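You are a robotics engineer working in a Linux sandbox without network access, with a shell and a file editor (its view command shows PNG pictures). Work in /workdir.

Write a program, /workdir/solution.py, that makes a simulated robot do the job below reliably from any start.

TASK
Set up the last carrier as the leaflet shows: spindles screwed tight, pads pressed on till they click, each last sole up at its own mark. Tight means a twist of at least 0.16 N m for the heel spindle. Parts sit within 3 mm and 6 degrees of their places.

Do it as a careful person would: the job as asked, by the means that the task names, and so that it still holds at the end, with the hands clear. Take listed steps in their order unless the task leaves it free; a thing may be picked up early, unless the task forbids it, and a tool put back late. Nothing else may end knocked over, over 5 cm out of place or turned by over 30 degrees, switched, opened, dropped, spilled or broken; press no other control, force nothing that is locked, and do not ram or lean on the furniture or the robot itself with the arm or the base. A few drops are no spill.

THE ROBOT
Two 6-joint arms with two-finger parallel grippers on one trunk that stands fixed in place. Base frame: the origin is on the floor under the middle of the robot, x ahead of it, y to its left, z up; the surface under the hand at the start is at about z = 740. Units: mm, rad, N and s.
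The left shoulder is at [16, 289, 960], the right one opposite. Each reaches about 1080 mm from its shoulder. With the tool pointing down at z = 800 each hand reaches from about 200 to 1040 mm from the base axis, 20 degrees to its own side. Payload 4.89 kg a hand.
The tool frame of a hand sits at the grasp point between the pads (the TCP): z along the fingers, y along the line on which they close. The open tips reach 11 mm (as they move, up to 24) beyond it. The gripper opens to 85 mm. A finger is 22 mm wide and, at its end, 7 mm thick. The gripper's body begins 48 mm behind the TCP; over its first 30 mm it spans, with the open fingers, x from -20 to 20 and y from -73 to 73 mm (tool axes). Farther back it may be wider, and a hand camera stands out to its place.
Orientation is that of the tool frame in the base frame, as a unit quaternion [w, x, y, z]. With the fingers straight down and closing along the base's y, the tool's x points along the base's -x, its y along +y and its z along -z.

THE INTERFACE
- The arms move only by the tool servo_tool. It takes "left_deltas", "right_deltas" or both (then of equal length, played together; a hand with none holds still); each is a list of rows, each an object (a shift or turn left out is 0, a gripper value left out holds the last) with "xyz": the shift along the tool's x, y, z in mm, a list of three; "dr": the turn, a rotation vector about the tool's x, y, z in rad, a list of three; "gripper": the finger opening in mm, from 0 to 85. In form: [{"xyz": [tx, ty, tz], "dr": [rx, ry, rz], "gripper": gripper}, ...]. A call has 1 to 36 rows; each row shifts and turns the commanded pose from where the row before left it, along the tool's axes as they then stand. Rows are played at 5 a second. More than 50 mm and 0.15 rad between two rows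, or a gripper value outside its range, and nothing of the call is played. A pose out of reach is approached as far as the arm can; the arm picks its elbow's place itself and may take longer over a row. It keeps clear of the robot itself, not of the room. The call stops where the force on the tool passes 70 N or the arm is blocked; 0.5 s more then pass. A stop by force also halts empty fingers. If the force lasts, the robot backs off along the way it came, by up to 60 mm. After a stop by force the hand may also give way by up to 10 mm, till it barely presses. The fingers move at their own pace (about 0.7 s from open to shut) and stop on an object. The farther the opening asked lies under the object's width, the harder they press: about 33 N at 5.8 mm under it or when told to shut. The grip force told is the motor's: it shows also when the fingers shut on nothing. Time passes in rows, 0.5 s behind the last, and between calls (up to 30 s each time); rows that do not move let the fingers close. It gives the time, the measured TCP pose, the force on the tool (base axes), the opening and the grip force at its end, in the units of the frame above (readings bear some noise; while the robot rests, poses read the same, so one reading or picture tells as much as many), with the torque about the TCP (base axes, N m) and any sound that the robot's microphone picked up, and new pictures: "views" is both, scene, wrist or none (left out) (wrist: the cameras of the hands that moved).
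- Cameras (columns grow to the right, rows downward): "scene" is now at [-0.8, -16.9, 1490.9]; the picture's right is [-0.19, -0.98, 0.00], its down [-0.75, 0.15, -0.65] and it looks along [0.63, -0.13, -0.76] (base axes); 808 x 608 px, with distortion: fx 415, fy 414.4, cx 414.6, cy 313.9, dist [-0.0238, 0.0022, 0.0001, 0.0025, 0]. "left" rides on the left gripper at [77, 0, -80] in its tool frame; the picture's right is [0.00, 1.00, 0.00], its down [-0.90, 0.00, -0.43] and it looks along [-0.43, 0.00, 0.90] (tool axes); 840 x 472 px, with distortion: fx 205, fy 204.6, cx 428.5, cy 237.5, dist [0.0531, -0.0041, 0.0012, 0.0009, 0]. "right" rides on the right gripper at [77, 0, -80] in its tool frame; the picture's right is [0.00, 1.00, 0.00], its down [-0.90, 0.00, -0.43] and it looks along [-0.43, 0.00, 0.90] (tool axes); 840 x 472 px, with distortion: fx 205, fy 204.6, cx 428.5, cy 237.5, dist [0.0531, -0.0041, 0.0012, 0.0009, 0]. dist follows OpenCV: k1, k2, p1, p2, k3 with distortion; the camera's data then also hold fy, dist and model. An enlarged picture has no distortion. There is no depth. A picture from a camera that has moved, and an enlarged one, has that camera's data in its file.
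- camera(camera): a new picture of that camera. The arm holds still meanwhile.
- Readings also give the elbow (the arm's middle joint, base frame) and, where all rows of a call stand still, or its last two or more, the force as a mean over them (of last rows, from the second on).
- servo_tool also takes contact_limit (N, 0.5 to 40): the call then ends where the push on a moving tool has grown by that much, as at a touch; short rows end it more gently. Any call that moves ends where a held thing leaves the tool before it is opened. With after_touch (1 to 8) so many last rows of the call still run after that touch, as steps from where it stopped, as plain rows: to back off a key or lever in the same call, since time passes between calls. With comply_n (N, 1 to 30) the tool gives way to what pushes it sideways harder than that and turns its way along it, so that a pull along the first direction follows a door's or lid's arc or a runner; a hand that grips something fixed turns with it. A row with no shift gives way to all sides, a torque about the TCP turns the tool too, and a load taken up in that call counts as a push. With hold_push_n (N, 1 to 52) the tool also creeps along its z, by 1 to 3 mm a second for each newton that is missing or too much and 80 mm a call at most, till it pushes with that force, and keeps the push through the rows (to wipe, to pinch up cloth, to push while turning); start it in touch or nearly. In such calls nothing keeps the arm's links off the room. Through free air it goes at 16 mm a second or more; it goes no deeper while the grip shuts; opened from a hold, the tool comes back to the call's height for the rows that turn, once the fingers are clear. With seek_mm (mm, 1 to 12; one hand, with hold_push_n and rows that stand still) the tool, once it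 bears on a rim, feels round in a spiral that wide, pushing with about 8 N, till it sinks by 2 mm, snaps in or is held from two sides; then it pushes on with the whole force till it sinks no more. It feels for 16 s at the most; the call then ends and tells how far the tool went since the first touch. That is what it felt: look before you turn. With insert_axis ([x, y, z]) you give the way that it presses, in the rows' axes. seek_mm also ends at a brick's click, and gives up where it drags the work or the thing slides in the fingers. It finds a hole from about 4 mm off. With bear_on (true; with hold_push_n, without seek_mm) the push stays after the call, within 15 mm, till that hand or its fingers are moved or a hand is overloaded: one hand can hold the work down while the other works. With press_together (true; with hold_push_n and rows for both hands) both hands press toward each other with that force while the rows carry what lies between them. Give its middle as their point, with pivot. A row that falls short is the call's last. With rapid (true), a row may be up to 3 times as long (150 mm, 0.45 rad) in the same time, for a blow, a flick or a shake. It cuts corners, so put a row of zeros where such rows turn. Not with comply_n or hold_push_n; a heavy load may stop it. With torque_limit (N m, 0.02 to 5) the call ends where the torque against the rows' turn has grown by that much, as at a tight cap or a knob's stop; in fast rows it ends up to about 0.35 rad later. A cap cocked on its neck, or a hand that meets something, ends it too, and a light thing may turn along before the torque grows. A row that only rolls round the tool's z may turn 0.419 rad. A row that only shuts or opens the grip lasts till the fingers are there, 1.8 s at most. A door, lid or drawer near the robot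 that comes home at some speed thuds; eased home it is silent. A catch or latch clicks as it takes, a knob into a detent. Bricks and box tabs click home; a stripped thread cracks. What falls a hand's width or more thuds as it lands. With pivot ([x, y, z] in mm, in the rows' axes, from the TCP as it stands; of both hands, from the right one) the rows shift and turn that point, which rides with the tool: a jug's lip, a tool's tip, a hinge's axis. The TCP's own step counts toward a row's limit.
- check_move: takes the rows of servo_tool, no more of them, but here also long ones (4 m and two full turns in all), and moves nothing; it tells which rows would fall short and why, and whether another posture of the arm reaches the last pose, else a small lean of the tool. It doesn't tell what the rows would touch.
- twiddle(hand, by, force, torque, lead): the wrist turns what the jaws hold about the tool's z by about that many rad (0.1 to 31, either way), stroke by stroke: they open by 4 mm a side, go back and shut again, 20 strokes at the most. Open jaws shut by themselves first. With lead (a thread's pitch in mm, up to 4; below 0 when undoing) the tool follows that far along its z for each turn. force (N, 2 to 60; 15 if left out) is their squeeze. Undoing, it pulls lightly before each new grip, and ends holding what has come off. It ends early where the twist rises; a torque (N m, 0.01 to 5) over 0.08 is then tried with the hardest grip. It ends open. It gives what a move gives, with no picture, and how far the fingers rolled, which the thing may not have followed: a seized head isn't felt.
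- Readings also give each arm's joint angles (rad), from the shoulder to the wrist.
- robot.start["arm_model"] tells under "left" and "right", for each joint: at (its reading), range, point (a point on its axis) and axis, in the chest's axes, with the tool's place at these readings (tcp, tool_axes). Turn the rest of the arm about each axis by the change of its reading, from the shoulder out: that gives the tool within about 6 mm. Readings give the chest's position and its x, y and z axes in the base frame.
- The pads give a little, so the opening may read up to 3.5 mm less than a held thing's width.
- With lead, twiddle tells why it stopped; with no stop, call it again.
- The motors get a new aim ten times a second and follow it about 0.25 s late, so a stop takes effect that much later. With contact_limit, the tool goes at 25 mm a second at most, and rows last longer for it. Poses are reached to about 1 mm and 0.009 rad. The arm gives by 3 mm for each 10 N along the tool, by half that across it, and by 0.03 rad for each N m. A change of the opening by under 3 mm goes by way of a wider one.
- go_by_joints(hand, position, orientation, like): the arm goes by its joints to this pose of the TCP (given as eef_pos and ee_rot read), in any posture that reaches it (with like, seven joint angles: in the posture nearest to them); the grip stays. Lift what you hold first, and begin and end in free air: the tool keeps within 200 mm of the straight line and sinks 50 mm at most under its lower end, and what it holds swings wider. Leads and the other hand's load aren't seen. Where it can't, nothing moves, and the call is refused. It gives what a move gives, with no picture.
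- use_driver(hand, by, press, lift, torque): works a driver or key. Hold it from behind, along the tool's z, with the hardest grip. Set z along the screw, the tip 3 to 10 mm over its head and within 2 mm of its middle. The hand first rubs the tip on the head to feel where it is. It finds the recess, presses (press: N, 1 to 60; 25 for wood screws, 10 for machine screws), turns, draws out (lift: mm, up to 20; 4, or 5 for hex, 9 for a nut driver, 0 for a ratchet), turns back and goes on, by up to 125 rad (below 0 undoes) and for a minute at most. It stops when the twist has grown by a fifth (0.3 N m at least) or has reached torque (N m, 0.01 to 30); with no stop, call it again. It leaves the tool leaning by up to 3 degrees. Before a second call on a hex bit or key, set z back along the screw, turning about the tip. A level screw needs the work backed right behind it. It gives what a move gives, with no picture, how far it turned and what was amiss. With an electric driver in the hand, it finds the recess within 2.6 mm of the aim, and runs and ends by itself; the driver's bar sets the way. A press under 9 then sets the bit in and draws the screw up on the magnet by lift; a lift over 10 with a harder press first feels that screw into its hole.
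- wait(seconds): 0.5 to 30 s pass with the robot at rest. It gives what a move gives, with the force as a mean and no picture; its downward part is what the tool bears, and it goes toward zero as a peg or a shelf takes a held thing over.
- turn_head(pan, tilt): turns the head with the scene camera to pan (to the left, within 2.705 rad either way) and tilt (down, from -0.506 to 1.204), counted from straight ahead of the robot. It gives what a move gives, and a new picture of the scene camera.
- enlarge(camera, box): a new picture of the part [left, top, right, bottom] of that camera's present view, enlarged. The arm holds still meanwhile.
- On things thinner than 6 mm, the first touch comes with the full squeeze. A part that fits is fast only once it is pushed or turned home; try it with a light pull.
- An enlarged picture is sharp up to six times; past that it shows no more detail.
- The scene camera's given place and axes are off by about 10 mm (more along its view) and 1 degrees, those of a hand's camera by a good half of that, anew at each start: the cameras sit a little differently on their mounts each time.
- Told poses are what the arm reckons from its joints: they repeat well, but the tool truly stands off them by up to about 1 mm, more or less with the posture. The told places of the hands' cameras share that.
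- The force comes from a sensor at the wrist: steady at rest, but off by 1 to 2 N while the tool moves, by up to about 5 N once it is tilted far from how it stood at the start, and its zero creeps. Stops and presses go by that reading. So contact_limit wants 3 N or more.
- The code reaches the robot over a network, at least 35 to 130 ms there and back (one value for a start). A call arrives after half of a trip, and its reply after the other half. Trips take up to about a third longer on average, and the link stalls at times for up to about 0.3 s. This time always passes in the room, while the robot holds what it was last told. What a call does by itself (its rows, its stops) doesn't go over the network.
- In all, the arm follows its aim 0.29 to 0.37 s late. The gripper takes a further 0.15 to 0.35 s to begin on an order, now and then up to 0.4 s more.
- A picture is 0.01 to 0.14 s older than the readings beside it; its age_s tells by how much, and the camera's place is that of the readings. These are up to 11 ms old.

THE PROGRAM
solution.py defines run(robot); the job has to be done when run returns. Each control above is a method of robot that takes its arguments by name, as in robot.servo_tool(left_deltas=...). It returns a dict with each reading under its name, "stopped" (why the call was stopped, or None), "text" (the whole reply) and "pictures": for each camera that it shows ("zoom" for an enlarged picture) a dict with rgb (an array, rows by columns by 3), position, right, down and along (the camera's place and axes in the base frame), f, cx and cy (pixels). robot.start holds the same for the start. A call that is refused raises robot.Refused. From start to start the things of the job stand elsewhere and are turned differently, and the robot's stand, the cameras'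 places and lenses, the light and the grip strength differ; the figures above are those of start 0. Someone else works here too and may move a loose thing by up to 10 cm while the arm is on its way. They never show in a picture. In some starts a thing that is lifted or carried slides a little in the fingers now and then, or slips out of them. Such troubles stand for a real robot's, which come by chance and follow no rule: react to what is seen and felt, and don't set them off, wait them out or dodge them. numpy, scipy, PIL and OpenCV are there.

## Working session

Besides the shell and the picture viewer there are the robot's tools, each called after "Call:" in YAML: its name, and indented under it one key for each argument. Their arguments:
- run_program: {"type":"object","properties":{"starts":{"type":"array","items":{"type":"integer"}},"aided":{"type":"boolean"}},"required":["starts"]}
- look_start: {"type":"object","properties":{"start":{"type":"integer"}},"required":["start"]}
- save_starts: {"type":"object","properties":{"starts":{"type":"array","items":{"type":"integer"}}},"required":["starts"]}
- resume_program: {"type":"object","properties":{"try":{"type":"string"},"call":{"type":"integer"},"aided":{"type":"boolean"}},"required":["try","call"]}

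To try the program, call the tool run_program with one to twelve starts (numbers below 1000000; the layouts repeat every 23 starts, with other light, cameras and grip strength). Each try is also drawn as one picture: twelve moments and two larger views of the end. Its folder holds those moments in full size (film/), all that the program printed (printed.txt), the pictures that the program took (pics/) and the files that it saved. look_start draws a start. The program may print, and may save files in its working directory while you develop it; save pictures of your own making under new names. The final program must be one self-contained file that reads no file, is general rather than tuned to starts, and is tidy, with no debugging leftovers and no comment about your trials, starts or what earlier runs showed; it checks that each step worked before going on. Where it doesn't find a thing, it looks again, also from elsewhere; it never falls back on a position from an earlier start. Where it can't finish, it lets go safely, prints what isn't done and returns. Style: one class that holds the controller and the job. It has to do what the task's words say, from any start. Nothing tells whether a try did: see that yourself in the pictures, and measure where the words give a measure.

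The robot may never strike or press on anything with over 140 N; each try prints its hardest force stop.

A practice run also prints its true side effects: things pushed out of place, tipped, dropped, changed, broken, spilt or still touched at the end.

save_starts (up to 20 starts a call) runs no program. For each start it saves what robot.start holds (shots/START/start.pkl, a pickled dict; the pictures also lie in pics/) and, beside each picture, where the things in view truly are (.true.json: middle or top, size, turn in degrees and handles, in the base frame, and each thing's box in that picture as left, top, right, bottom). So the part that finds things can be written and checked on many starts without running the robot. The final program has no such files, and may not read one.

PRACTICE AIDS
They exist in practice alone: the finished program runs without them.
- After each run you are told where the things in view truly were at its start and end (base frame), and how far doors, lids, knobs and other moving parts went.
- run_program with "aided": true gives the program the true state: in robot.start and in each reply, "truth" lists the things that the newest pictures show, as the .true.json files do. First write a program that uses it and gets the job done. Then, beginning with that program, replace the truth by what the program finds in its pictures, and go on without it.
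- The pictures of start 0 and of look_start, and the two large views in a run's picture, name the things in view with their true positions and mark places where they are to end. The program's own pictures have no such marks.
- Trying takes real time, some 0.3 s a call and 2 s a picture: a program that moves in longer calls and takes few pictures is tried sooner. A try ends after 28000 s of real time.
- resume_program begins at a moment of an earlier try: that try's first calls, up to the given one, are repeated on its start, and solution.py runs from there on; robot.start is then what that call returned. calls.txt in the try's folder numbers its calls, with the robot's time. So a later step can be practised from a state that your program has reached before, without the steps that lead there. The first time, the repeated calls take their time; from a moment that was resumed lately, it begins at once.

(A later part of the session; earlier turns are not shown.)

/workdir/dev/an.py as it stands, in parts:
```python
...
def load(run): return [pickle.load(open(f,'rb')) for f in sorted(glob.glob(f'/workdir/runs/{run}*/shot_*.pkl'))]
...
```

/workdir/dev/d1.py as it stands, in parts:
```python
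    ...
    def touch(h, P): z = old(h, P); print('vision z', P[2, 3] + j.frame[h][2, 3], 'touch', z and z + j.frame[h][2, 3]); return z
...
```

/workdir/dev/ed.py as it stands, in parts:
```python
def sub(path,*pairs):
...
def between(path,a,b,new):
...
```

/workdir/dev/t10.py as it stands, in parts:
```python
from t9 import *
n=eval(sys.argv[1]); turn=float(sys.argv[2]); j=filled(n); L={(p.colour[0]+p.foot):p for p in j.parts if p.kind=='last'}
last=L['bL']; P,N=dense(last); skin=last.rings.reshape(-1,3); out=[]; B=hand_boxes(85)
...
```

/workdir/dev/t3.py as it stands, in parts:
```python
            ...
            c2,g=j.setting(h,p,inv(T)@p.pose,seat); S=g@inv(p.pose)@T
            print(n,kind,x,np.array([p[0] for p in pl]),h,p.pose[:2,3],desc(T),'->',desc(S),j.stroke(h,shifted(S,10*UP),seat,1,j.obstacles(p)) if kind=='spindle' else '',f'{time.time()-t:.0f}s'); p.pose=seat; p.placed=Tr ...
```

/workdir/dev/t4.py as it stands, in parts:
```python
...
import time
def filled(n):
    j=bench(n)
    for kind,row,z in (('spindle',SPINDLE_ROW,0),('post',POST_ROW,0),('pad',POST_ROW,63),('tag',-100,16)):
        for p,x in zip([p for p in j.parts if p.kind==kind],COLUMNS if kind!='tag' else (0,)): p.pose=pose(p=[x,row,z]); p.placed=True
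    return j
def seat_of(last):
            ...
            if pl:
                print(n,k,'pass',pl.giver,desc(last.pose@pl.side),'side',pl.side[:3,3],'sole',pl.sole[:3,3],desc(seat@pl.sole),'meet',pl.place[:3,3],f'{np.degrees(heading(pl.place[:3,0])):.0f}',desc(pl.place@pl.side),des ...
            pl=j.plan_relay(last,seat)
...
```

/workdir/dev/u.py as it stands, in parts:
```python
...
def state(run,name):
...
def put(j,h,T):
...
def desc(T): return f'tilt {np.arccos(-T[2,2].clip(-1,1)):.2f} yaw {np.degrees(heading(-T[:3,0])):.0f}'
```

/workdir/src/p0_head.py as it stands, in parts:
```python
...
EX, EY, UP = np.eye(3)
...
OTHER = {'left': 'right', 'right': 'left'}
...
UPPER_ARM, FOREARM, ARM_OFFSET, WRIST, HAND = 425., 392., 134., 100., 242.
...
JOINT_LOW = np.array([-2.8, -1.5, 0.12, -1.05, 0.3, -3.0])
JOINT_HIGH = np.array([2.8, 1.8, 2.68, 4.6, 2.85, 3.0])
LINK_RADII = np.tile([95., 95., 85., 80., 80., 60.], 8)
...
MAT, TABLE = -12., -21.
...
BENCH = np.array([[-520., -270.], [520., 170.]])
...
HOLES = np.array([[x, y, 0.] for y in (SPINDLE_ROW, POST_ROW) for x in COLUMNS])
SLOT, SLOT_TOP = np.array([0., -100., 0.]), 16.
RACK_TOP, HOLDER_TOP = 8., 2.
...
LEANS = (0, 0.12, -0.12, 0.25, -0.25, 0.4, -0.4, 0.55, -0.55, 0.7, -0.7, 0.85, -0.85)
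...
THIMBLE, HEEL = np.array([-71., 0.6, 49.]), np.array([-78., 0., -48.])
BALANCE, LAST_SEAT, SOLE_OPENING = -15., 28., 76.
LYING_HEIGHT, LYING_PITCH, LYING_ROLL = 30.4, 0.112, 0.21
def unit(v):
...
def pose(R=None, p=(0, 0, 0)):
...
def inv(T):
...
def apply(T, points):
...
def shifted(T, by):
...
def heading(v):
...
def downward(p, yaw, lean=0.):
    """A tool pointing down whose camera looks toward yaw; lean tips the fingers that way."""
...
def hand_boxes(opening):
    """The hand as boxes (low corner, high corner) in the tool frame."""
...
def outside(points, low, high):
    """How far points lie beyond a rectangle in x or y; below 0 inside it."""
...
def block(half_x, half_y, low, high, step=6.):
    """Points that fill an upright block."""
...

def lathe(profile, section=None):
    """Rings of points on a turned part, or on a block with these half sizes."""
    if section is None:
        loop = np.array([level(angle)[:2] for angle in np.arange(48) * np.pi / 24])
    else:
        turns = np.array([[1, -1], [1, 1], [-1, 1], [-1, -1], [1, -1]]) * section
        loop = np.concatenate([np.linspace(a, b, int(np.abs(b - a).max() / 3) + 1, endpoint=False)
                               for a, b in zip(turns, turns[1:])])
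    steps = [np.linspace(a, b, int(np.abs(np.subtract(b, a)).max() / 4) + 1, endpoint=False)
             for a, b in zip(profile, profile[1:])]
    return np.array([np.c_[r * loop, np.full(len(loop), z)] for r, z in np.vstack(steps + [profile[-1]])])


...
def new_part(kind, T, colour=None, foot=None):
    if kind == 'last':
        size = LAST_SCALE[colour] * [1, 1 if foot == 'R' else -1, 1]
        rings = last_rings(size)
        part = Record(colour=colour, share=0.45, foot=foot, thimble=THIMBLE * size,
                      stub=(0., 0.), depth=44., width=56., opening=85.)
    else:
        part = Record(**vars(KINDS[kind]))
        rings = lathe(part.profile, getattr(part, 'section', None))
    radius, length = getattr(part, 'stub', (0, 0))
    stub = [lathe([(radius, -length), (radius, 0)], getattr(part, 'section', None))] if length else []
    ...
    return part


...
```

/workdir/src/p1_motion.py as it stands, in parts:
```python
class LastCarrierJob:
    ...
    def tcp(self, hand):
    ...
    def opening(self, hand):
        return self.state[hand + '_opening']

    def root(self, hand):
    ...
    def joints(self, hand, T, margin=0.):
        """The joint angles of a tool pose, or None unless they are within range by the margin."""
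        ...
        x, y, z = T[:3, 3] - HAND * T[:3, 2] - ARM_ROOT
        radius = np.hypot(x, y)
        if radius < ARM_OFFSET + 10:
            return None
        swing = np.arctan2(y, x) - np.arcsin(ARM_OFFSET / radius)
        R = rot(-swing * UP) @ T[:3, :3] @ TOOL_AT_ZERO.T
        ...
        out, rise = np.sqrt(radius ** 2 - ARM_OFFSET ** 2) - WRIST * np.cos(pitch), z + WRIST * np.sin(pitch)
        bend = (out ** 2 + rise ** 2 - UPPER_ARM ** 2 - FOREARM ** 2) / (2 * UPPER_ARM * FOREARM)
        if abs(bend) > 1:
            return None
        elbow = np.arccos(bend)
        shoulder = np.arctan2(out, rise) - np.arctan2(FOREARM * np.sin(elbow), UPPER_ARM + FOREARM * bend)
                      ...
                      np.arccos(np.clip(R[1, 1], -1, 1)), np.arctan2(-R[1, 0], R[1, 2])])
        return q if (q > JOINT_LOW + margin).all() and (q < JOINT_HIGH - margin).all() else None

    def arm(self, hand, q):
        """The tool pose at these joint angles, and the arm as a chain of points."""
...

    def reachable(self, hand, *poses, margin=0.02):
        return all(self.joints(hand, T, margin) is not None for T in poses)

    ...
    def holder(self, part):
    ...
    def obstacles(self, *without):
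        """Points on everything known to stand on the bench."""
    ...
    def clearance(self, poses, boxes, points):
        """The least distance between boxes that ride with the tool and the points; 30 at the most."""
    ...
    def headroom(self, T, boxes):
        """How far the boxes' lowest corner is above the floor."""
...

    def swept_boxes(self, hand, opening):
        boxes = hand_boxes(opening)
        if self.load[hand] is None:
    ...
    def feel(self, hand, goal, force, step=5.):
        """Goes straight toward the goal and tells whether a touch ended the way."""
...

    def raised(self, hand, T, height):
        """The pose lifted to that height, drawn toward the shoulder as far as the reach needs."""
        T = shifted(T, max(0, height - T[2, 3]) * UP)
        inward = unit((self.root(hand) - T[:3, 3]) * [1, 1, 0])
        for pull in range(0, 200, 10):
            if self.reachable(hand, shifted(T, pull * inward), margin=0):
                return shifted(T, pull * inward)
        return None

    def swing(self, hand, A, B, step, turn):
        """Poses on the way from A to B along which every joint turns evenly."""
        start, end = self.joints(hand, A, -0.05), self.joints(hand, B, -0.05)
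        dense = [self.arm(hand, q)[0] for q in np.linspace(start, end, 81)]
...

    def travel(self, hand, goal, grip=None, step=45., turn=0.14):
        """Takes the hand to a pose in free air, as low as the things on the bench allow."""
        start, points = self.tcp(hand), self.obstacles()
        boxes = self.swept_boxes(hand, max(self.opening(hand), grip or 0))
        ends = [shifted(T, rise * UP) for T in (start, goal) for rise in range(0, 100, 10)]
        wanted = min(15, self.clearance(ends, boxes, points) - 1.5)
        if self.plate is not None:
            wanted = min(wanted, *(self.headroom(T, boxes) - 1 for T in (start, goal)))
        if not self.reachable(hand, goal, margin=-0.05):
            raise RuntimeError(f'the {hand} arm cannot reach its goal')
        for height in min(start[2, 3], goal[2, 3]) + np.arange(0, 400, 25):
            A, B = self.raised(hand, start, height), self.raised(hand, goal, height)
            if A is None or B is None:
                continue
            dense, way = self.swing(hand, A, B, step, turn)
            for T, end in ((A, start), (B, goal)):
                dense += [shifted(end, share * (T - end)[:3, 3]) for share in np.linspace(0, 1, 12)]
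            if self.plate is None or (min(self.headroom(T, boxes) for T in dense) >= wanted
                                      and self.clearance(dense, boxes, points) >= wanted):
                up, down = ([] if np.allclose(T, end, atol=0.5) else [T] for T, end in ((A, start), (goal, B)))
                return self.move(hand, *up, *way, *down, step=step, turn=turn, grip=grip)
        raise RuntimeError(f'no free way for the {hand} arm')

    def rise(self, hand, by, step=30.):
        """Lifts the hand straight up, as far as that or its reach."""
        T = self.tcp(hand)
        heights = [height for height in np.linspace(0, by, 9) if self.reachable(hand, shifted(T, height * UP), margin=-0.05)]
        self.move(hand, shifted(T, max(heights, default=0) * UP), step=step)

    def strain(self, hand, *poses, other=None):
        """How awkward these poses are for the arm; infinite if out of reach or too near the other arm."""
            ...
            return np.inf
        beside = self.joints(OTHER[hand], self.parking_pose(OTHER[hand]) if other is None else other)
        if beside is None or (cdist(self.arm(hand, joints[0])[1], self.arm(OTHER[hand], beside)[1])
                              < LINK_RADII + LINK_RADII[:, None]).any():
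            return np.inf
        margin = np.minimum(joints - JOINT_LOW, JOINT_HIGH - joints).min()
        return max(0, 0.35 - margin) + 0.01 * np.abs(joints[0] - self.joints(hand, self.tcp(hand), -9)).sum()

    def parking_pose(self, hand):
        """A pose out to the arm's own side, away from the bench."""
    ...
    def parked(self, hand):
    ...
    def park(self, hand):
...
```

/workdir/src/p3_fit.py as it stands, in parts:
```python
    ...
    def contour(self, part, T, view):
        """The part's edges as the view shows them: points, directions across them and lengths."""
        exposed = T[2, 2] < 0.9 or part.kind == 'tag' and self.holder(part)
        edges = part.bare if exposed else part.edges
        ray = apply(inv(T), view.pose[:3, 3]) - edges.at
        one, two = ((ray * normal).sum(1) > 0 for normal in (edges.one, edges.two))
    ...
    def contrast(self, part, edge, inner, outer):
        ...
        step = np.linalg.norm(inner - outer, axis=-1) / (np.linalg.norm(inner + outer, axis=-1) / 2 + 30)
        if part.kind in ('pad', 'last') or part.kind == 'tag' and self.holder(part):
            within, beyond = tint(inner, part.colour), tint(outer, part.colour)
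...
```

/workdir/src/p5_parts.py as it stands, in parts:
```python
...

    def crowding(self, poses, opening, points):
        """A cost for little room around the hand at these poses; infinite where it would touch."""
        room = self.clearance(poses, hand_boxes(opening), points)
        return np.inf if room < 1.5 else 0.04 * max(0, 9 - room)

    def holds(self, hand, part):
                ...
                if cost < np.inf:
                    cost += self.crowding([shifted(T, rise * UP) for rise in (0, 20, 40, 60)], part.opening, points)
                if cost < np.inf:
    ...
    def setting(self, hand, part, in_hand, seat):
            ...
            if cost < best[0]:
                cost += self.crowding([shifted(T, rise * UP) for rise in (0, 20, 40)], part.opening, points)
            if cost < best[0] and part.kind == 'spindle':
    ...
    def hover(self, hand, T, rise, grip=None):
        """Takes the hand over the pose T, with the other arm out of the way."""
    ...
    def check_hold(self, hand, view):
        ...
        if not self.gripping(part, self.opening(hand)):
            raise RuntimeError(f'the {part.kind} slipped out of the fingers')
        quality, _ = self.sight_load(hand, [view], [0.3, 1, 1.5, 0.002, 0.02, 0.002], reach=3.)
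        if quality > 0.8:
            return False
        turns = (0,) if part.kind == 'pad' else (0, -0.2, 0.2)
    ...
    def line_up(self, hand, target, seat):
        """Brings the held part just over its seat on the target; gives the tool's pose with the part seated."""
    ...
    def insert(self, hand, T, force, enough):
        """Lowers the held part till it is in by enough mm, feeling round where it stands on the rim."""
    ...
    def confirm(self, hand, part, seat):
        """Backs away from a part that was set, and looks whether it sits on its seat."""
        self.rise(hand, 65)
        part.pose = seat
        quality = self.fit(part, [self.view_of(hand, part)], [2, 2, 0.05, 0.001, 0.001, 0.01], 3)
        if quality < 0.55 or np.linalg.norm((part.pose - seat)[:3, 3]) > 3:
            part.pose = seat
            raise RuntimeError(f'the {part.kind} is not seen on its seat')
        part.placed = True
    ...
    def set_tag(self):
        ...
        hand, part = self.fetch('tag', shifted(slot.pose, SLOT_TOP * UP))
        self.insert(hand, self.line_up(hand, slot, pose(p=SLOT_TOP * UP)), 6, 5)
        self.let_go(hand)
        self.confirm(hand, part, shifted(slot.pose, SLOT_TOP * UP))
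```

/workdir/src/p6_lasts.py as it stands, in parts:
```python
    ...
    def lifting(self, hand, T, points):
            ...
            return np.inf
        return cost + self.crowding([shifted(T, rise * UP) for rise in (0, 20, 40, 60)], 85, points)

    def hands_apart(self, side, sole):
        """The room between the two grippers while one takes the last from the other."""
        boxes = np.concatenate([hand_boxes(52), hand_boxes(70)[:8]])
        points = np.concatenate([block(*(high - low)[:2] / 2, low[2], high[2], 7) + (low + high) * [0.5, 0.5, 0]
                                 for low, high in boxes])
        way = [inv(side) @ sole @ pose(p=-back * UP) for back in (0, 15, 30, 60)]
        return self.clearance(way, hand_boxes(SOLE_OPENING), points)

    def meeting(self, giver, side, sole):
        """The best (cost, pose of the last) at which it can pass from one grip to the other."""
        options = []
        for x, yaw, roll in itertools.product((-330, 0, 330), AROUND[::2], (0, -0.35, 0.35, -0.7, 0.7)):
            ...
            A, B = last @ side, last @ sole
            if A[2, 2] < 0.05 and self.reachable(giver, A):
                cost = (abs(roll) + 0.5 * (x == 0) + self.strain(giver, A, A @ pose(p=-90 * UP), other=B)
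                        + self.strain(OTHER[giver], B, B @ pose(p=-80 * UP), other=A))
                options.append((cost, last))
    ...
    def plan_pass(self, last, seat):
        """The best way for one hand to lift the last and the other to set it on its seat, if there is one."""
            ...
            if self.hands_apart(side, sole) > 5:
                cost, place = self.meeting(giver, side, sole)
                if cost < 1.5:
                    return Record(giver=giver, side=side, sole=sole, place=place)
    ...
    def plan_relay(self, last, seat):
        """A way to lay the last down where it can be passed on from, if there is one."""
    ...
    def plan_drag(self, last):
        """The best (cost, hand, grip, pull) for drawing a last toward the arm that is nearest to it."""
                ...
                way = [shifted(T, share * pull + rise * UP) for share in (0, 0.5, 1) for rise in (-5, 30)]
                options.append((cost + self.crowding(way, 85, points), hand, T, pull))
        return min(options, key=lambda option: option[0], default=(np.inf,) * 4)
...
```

View /workdir/pics/a.png

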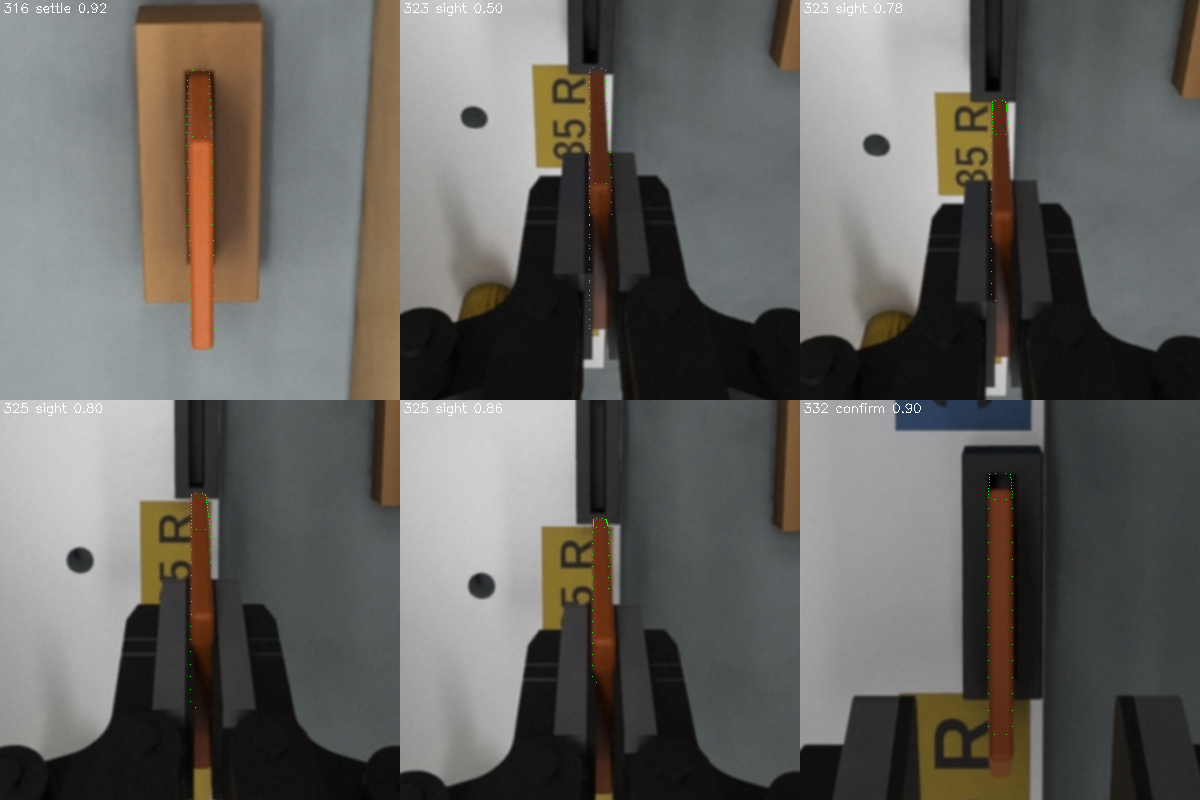

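```bash
cd /workdir/dev && python3 - <<'E'
from ed import *
sub('p0_head.py',("BALANCE, LAST_SEAT, SOLE_OPENING = -15., 28., 76.","BALANCE, LAST_SEAT, SOLE_OPENING = -15., 30., 76."),
 ("stub=(0., 0.), depth=44.","stub=(0., 0.), depth=42."),
 ("SLOT, SLOT_TOP = np.array([0., -100., 0.]), 16.","SLOT, SLOT_TOP, SLOT_RIM = np.array([0., -99.7, 0.]), 16., 4.5"),
 ('''def lathe(profile''','''def filled(boxes, step):
    return np.concatenate([block(*(high - low)[:2] / 2, low[2], high[2], step) + (low + high) * [0.5, 0.5, 0]
                           for low, high in boxes])


def lathe(profile'''))
sub('p1_motion.py',('''        bend = (out ** 2 + rise ** 2 - UPPER_ARM ** 2 - FOREARM ** 2) / (2 * UPPER_ARM * FOREARM)
        if abs(bend) > 1:
            return None
''','''        bend = np.clip((out ** 2 + rise ** 2 - UPPER_ARM ** 2 - FOREARM ** 2) / (2 * UPPER_ARM * FOREARM), -1, 1)
'''),('''        radius = np.hypot(x, y)
        if radius < ARM_OFFSET + 10:
            return None
''','''        radius = max(np.hypot(x, y), ARM_OFFSET)
'''),('''        return q if (q > JOINT_LOW + margin).all() and (q < JOINT_HIGH - margin).all() else None
''','''        room = min((q - JOINT_LOW).min(), (JOINT_HIGH - q).min(), (radius - ARM_OFFSET - 30) / 100)
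        return q if room > margin else None
'''),('''    def reachable(self''','''    def links(self, hand, T):
        return self.arm(hand, self.joints(hand, T, -np.inf))[1]

    def reachable(self'''),
('''    def swept_boxes(self''','''    def arm_room(self, hand, poses, points):
        """The least room between the arm's links and the bench with the things on it; 30 at the most."""
        chain = np.concatenate([self.links(hand, T)[LINK_RADII > 60] for T in poses])
        low = chain[(chain[:, 2] < 230) & (outside(chain, *BENCH) < 300)]
        return min(cdist(low, points).min(initial=100), low[:, 2].min(initial=100) - TABLE) - 70

    def arms_apart(self, hand, poses):
        """The least room between this arm at these poses and the other, with their hands and loads."""
        def body(side, T, shape):
            return np.vstack([self.links(side, T), apply(T, shape)]), np.r_[LINK_RADII, np.full(len(shape), 18)]

        own, other = (filled(self.swept_boxes(side, self.opening(side)), 40) for side in (hand, OTHER[hand]))
        beside, reach = body(OTHER[hand], self.tcp(OTHER[hand]), other)
        return min((cdist(points, beside) - radii[:, None] - reach).min()
                   for points, radii in (body(hand, T, own) for T in poses))

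    def swept_boxes(self'''),
('''    def raised(self, hand, T, height):''','''    def raised(self, hand, T, height, inward=0):'''),
('''        inward = unit((self.root(hand) - T[:3, 3]) * [1, 1, 0])
        for pull in range(0, 200, 10):
            if self.reachable(hand, shifted(T, pull * inward), margin=0):
                return shifted(T, pull * inward)
        return None
''','''        toward = unit((self.root(hand) - T[:3, 3]) * [1, 1, 0])
        poses = (shifted(T, pull * toward) for pull in range(inward, inward + 200, 10))
        return next((T for T in poses if self.reachable(hand, T, margin=0)), None)
'''),
('''        beside = self.joints(OTHER[hand], self.parking_pose(OTHER[hand]) if other is None else other)
        if beside is None or (cdist(self.arm(hand, joints[0])[1], self.arm(OTHER[hand], beside)[1])
                              < LINK_RADII + LINK_RADII[:, None]).any():
''','''        beside = self.links(OTHER[hand], self.parking_pose(OTHER[hand]) if other is None else other)
        if (cdist(self.links(hand, poses[0]), beside) < LINK_RADII + LINK_RADII[:, None]).any():
'''),("self.joints(hand, self.tcp(hand), -9)","self.joints(hand, self.tcp(hand), -np.inf)"),
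("start, end = self.joints(hand, A, -0.05), self.joints(hand, B, -0.05)","start, end = self.joints(hand, A, -np.inf), self.joints(hand, B, -np.inf)"))
between('p1_motion.py','    def travel(self','    def rise(self','''    def travel(self, hand, goal, grip=None, step=45., turn=0.14):
        """Takes the hand to a pose in free air, as directly as the bench and the other arm allow."""
        if not self.reachable(hand, goal, margin=-0.05):
            raise RuntimeError(f'the {hand} arm cannot reach its goal')
        start, points, alone = self.tcp(hand), self.obstacles(), self.parked(OTHER[hand])
        boxes = self.swept_boxes(hand, max(self.opening(hand), grip or 0))
        measures = [] if self.plate is None else [
            lambda poses: min(self.headroom(T, boxes) for T in poses),
            lambda poses: self.clearance(poses, boxes, points),
            lambda poses: self.arm_room(hand, poses[::3], points) + 10]
        ends = [shifted(T, rise * UP) for T in (start, goal) for rise in range(0, 120, 10)]
        needs = [(measure, min(15, measure(ends) - 1.5)) for measure in measures]
        if not alone:
            needs.append((lambda poses: self.arms_apart(hand, poses[::3]),
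                          min(0, self.arms_apart(hand, [start, goal]) - 5)))
        pulls = (0,) if alone else (0, 120, 240)
        for lift, first, second in sorted(itertools.product(range(0, 400, 25), pulls, pulls), key=sum):
            height = min(start[2, 3], goal[2, 3]) + lift
            A, B = self.raised(hand, start, height, first), self.raised(hand, goal, height, second)
            if A is None or B is None:
                continue
            dense, way = self.swing(hand, A, B, step, turn)
            for T, end in ((A, start), (B, goal)):
                dense += [shifted(end, share * (T - end)[:3, 3]) for share in np.linspace(0, 1, 18)]
            if all(measure(dense) >= least for measure, least in needs):
                up, down = ([] if np.allclose(T, end, atol=0.5) else [T] for T, end in ((A, start), (goal, B)))
                return self.move(hand, *up, *way, *down, step=step, turn=turn, grip=grip)
        raise RuntimeError(f'no free way for the {hand} arm')

''')
sub('p3_fit.py',('''        exposed = T[2, 2] < 0.9 or part.kind == 'tag' and self.holder(part)
        edges = part.bare if exposed else part.edges
''','''        edges = part.bare if T[2, 2] < 0.9 else part.edges
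'''),("if part.kind in ('pad', 'last') or part.kind == 'tag' and self.holder(part):","if part.kind in ('pad', 'last'):"))
sub('p5_parts.py',('''    def crowding(self, poses, opening, points):
        """A cost for little room around the hand at these poses; infinite where it would touch."""
        room = self.clearance(poses, hand_boxes(opening), points)
        return np.inf if room < 1.5 else 0.04 * max(0, 9 - room)
''','''    def crowding(self, hand, poses, opening, points):
        """A cost for little room around the hand at these poses; infinite where it or the arm would touch."""
        room = self.clearance(poses, hand_boxes(opening), points)
        return np.inf if room < 1.5 or self.arm_room(hand, poses[:1], points) < 0 else 0.04 * max(0, 9 - room)
'''),("cost += self.crowding([shifted(T, rise * UP) for rise in (0, 20, 40, 60)], part.opening, points)","way = [shifted(T, rise * UP) for rise in (0, 20, 40, 60)]\n                    cost += self.crowding(hand, way, part.opening, points)"),
("self.crowding([shifted(T, rise * UP) for rise in (0, 20, 40)]","self.crowding(hand, [shifted(T, rise * UP) for rise in (0, 20, 40)]"),
('''slipped out of the fingers')
''','''slipped out of the fingers')
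        if part.kind == 'tag':
            return False
'''),
('''        self.rise(hand, 65)
        part.pose = seat
''','''        self.rise(hand, 65)
        part.pose = seat
        if part.kind == 'tag':
            views = (downward(seat[:3, 3] + 130 * UP, side * np.pi / 2, lean) for lean in LEANS for side in (1, -1))
            self.travel(hand, min(views, key=lambda T: T[2, 2] + self.strain(hand, T)))
'''),
('''        self.insert(hand, self.line_up(hand, slot, pose(p=SLOT_TOP * UP)), 6, 5)
''','''        T = self.line_up(hand, slot, pose(p=[0, SLOT_RIM, SLOT_TOP]))
        if self.feel(hand, shifted(T, (part.depth - 4) * UP), 4, step=2):
            T = shifted(T, ((self.tcp(hand) - T)[2, 3] - part.depth) * UP)
        self.insert(hand, shifted(T, -SLOT_RIM * slot.pose[:3, 1]), 6, 5)
'''))
sub('p6_lasts.py',("self.crowding([shifted(T, rise * UP) for rise in (0, 20, 40, 60)], 85","self.crowding(hand, [shifted(T, rise * UP) for rise in (0, 20, 40, 60)], 85"),
("self.crowding(way, 85","self.crowding(hand, way, 85"),
('''        boxes = np.concatenate([hand_boxes(52), hand_boxes(70)[:8]])
        points = np.concatenate([block(*(high - low)[:2] / 2, low[2], high[2], 7) + (low + high) * [0.5, 0.5, 0]
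                                 for low, high in boxes])
''','''        points = filled(np.concatenate([hand_boxes(52), hand_boxes(70)[:8]]), 7)
'''),
("def meeting(self, giver, side, sole):","def meeting(self, giver, side, sole, points):"),
("if A[2, 2] < 0.05 and self.reachable(giver, A):","if A[2, 2] < 0.05 and self.reachable(giver, A) and self.arm_room(giver, [A, A @ back], points) > 10:"),
("self.strain(giver, A, A @ pose(p=-90 * UP), other=B)","self.strain(giver, A, A @ back, other=B)"),
("self.strain(OTHER[giver], B, B @ pose(p=-80 * UP), other=A))","self.strain(OTHER[giver], B, B @ back, other=A))"),
('''can pass from one grip to the other."""
        options = []''','''can pass from one grip to the other."""
        options, back = [], pose(p=-90 * UP)'''),
("self.meeting(giver, side, sole)\n","self.meeting(giver, side, sole, points)\n"))
sub('/workdir/dev/t4.py',('def filled(n)','def stocked(n)'),('j=filled(n)','j=stocked(n)'))
E
sed -i 's/filled(/stocked(/' t5.py t6.py t7.py t8.py t9.py t10.py
cat > t11.py <<'E'
from t4 import *
# dry run of the travels round a hand-over
def dry(j):
    def move(hand,*poses,**k):
        L=sum(np.linalg.norm(b[:3,3]-a[:3,3]) for a,b in zip((j.tcp(hand),)+poses,poses)); gap=j.arms_apart(hand,list(poses))
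        print(f'[{hand[0]} {L:.0f} top {max(T[2,3] for T in poses):.0f} gap {gap:.0f}]',end=' '); put(j,hand,poses[-1])
        if k.get('grip') is not None: j.state[hand+'_opening']=k['grip']
    j.move=move
for n in map(int,sys.argv[1:]):
    j=stocked(n); dry(j); L={(p.colour[0]+p.foot):p for p in j.parts if p.kind=='last'}
    for k in ('bR','yR','yL','bL'):
        last=L[k]; seat=seat_of(last); t=time.time(); print(f'\n{n} {k}',end=' ')
        for it in range(4):
            pl=j.plan_pass(last,seat)
            if pl:
                g,tk=pl.giver,OTHER[pl.giver]; print('pass',g,pl.place[:2,3],f'{np.degrees(heading(pl.place[:3,0])):.0f}',desc(pl.place@pl.side),end=' ')
                j.hover(g,last.pose@pl.side,50); j.load[g]=last; last.in_hand=inv(pl.side); j.state[g+'_opening']=58
                j.travel(g,pl.place@pl.side); j.travel(tk,pl.place@pl.sole@pose(p=-80*UP),76); put(j,tk,pl.place@pl.sole); j.load={g:None,tk:last}; last.in_hand=inv(pl.sole)
                put(j,g,j.tcp(g)@pose(p=-90*UP)); j.state[g+'_opening']=85; j.park(g); j.travel(tk,shifted(seat@pl.sole,82*UP)); j.load[tk]=None; last.pose=seat; break
            pl=j.plan_relay(last,seat)
            if pl:
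                print('relay',pl.giver,desc(last.pose@pl.side),pl.place[:2,3],end=' '); g=pl.giver; j.hover(g,last.pose@pl.side,50); j.load[g]=last; last.in_hand=inv(pl.side); j.hover(g,pl.place@pl.side,50); j.load[g]=None; last.pose=pl.place; continue
            c,h,T,pull=j.plan_drag(last); print('drag',f'{c:.2f}',pull,end=' '); j.hover(h,T,75); last.pose=shifted(last.pose,pull)
        print(f'{time.time()-t:.0f}s',end='')
E
cd .. && ./build.sh && cd dev && (python3 t11.py 2 3 7 > /tmp/a 2>&1 & python3 t11.py 0 1 5 9 >/tmp/b 2>&1; wait; cat /tmp/a /tmp/b)
```

```text
1608 solution.py

2 bR pass right [330. -40.] 30 tilt 1.57 yaw 7 [r 908 top 346 gap 398] [r 354 top 279 gap 394] [l 1000 top 365 gap -13] [r 762 top 359 gap 9] [l 166 top 232 gap 103] 2s
2 yR pass right [330. -40.] 30 tilt 1.57 yaw 7 [l 938 top 359 gap 299] [r 756 top 344 gap 402] [r 201 top 235 gap 411] [l 1000 top 365 gap -16] [r 762 top 359 gap 10] [l 390 top 236 gap 124] 1s
2 yL pass left [330. -40.] 0 tilt 1.57 yaw 11 [l 290 top 176 gap 419] [l 1056 top 299 gap 53] [r 877 top 357 gap -12] [l 1248 top 359 gap 26] [r 505 top 276 gap 294] 2s
2 bL relay left tilt 0.40 yaw 97 [330.  10.] [r 1589 top 381 gap 294] [l 825 top 358 gap 510] [l 1058 top 224 gap 29] pass right [330. -40.] 120 tilt 1.57 yaw 143 [l 1172 top 359 gap 32] [r 901 top 346 gap 406] [r 208 top 235 gap 415] [l 1047 top 366 gap -15] [r 699 top 359 gap 18] [l 348 top 238 gap 93] 5s
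3 bR pass right [330. -40.] 30 tilt 1.57 yaw 7 [r 622 top 343 gap 411] [r 354 top 279 gap 406] [l 1016 top 384 gap -13] [r 492 top 359 gap 1] [l 166 top 232 gap 234] 2s
3 yR pass right [330. -40.] 30 tilt 1.57 yaw 7 [l 983 top 361 gap 290] [r 495 top 335 gap 424] [r 198 top 235 gap 425] [l 1016 top 384 gap -16] [r 492 top 359 gap 3] [l 391 top 237 gap 253] 1s
3 yL relay left tilt 0.68 yaw -84 [330.  10.] [l 289 top 181 gap 357] [l 1015 top 275 gap 89] pass right [330. -40.] 120 tilt 1.57 yaw 131 [l 1220 top 359 gap 89] [r 610 top 340 gap 418] [r 246 top 235 gap 421] [l 1033 top 375 gap -8] [r 439 top 359 gap 16] [l 570 top 240 gap 161] 3s
3 bL drag -1.45 [115.91 -31.06   0.  ] [l 280 top 180 gap 397] relay left tilt 0.54 yaw 96 [330.  10.] [l 132 top 116 gap 429] [l 972 top 249 gap 112] pass right [330. -40.] 120 tilt 1.57 yaw 143 [l 1199 top 359 gap 114] [r 604 top 341 gap 421] [r 212 top 235 gap 423] [l 1046 top 380 gap -16] [r 442 top 359 gap 17] [l 349 top 239 gap 180] 5s
7 bR pass left [330. -40.] 90 tilt 1.57 yaw 67 [l 1160 top 349 gap 386] [l 213 top 235 gap 373] [r 905 top 359 gap -20] [l 968 top 359 gap 32] [r 195 top 236 gap 91] 2s
7 yR pass right [330. -40.] -150 tilt 1.57 yaw -173 [r 333 top 175 gap 127] [r 462 top 235 gap 117] [l 1156 top 358 gap -15] [r 1241 top 359 gap 21] [l 448 top 237 gap 364] 5s
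7 yL relay left tilt 0.24 yaw 99 [330.  10.] [l 290 top 177 gap 406] [l 941 top 224 gap 355] pass right [330. -40.] 0 tilt 1.57 yaw 23 [l 1200 top 359 gap 367] [r 989 top 352 gap 263] [r 768 top 354 gap 160] [l 1037 top 357 gap -16] [r 1101 top 359 gap -10] [l 530 top 239 gap 387] 5s
7 bL relay left tilt 0.24 yaw -81 [330.  10.] [l 315 top 179 gap 460] [l 1296 top 324 gap 355] pass right [330. -40.] 0 tilt 1.57 yaw 23 [l 1200 top 359 gap 367] [r 989 top 352 gap 263] [r 768 top 354 gap 160] [l 1037 top 357 gap -16] [r 1195 top 385 gap -18] [l 305 top 239 gap 367] 6s
0 bR pass right [330. -40.] 30 tilt 1.57 yaw 7 [r 521 top 338 gap 422] [r 351 top 279 gap 413] [l 1140 top 396 gap -13] [r 385 top 359 gap -4] [l 166 top 232 gap 148] 2s
0 yR pass right [330. -40.] 30 tilt 1.57 yaw 7 [l 1068 top 362 gap 254] [r 411 top 329 gap 431] [r 199 top 235 gap 431] [l 1140 top 396 gap -16] [r 385 top 359 gap -3] [l 390 top 236 gap 167] 1s
0 yL relay left tilt 0.40 yaw 97 [380.  10.] [l 288 top 173 gap 320] [l 976 top 224 gap 53] pass right [330. -40.] 90 tilt 1.57 yaw 113 [l 1396 top 363 gap 55] [r 451 top 330 gap 429] [r 231 top 235 gap 439] [l 1142 top 386 gap -16] [r 337 top 359 gap 9] [l 548 top 240 gap 115] 3s
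0 bL relay left tilt 0.68 yaw -84 [330.  10.] [l 315 top 181 gap 356] [l 1189 top 300 gap 10] pass right [330. -40.] 90 tilt 1.57 yaw 113 [l 1323 top 361 gap 13] [r 507 top 335 gap 428] [r 229 top 235 gap 429] [l 1142 top 386 gap -16] [r 337 top 359 gap 8] [l 335 top 238 gap 114] 3s
1 bR pass right [330. -40.] 30 tilt 1.57 yaw 7 [r 885 top 348 gap 401] [r 355 top 279 gap 393] [l 954 top 371 gap -13] [r 749 top 359 gap 8] [l 166 top 232 gap 203] 2s
1 yR pass right [330. -40.] 30 tilt 1.57 yaw 7 [l 920 top 359 gap 356] [r 740 top 343 gap 413] [r 200 top 235 gap 418] [l 954 top 371 gap -16] [r 749 top 359 gap 9] [l 390 top 236 gap 223] 2s
1 yL relay left tilt 0.40 yaw 97 [330.  10.] [l 289 top 174 gap 415] [l 907 top 224 gap 125] pass right [330. -40.] 120 tilt 1.57 yaw 143 [l 1134 top 359 gap 131] [r 865 top 345 gap 413] [r 215 top 235 gap 416] [l 990 top 369 gap -16] [r 682 top 359 gap 31] [l 565 top 242 gap 176] 3s
1 bL drag -1.71 [115.91 -31.06   0.  ] [l 281 top 180 gap 449] relay left tilt 0.40 yaw 97 [330.  10.] [l 135 top 116 gap 488] [l 932 top 224 gap 125] pass right [330. -40.] 120 tilt 1.57 yaw 143 [l 1134 top 359 gap 131] [r 865 top 345 gap 413] [r 215 top 235 gap 416] [l 990 top 369 gap -16] [r 682 top 359 gap 31] [l 348 top 239 gap 181] 6s
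5 bR pass right [330. -40.] 30 tilt 1.57 yaw 7 [r 574 top 340 gap 416] [r 353 top 279 gap 409] [l 1064 top 387 gap -13] [r 440 top 359 gap -1] [l 166 top 232 gap 192] 2s
5 yR pass right [330. -40.] 30 tilt 1.57 yaw 7 [l 1017 top 361 gap 273] [r 455 top 332 gap 427] [r 199 top 235 gap 428] [l 1064 top 387 gap -16] [r 440 top 359 gap -0] [l 390 top 236 gap 211] 2s
5 yL relay left tilt 0.54 yaw 96 [330.  10.] [l 306 top 174 gap 346] [l 910 top 224 gap 73] pass right [330. -40.] 120 tilt 1.57 yaw 143 [l 1248 top 360 gap 75] [r 558 top 339 gap 425] [r 208 top 235 gap 426] [l 1100 top 384 gap -16] [r 398 top 359 gap 12] Traceback (most recent call last):
  File "/workdir/dev/t11.py", line 19, in <module>
    put(j,g,j.tcp(g)@pose(p=-90*UP)); j.state[g+'_opening']=85; j.park(g); j.travel(tk,shifted(seat@pl.sole,82*UP)); j.load[tk]=None; last.pose=seat; break
                                                                           ~~~~~~~~^^^^^^^^^^^^^^^^^^^^^^^^^^^^^^^^
  File "/workdir/job.py", line 503, in travel
    raise RuntimeError(f'the {hand} arm cannot reach its goal')
RuntimeError: the left arm cannot reach its goal
```

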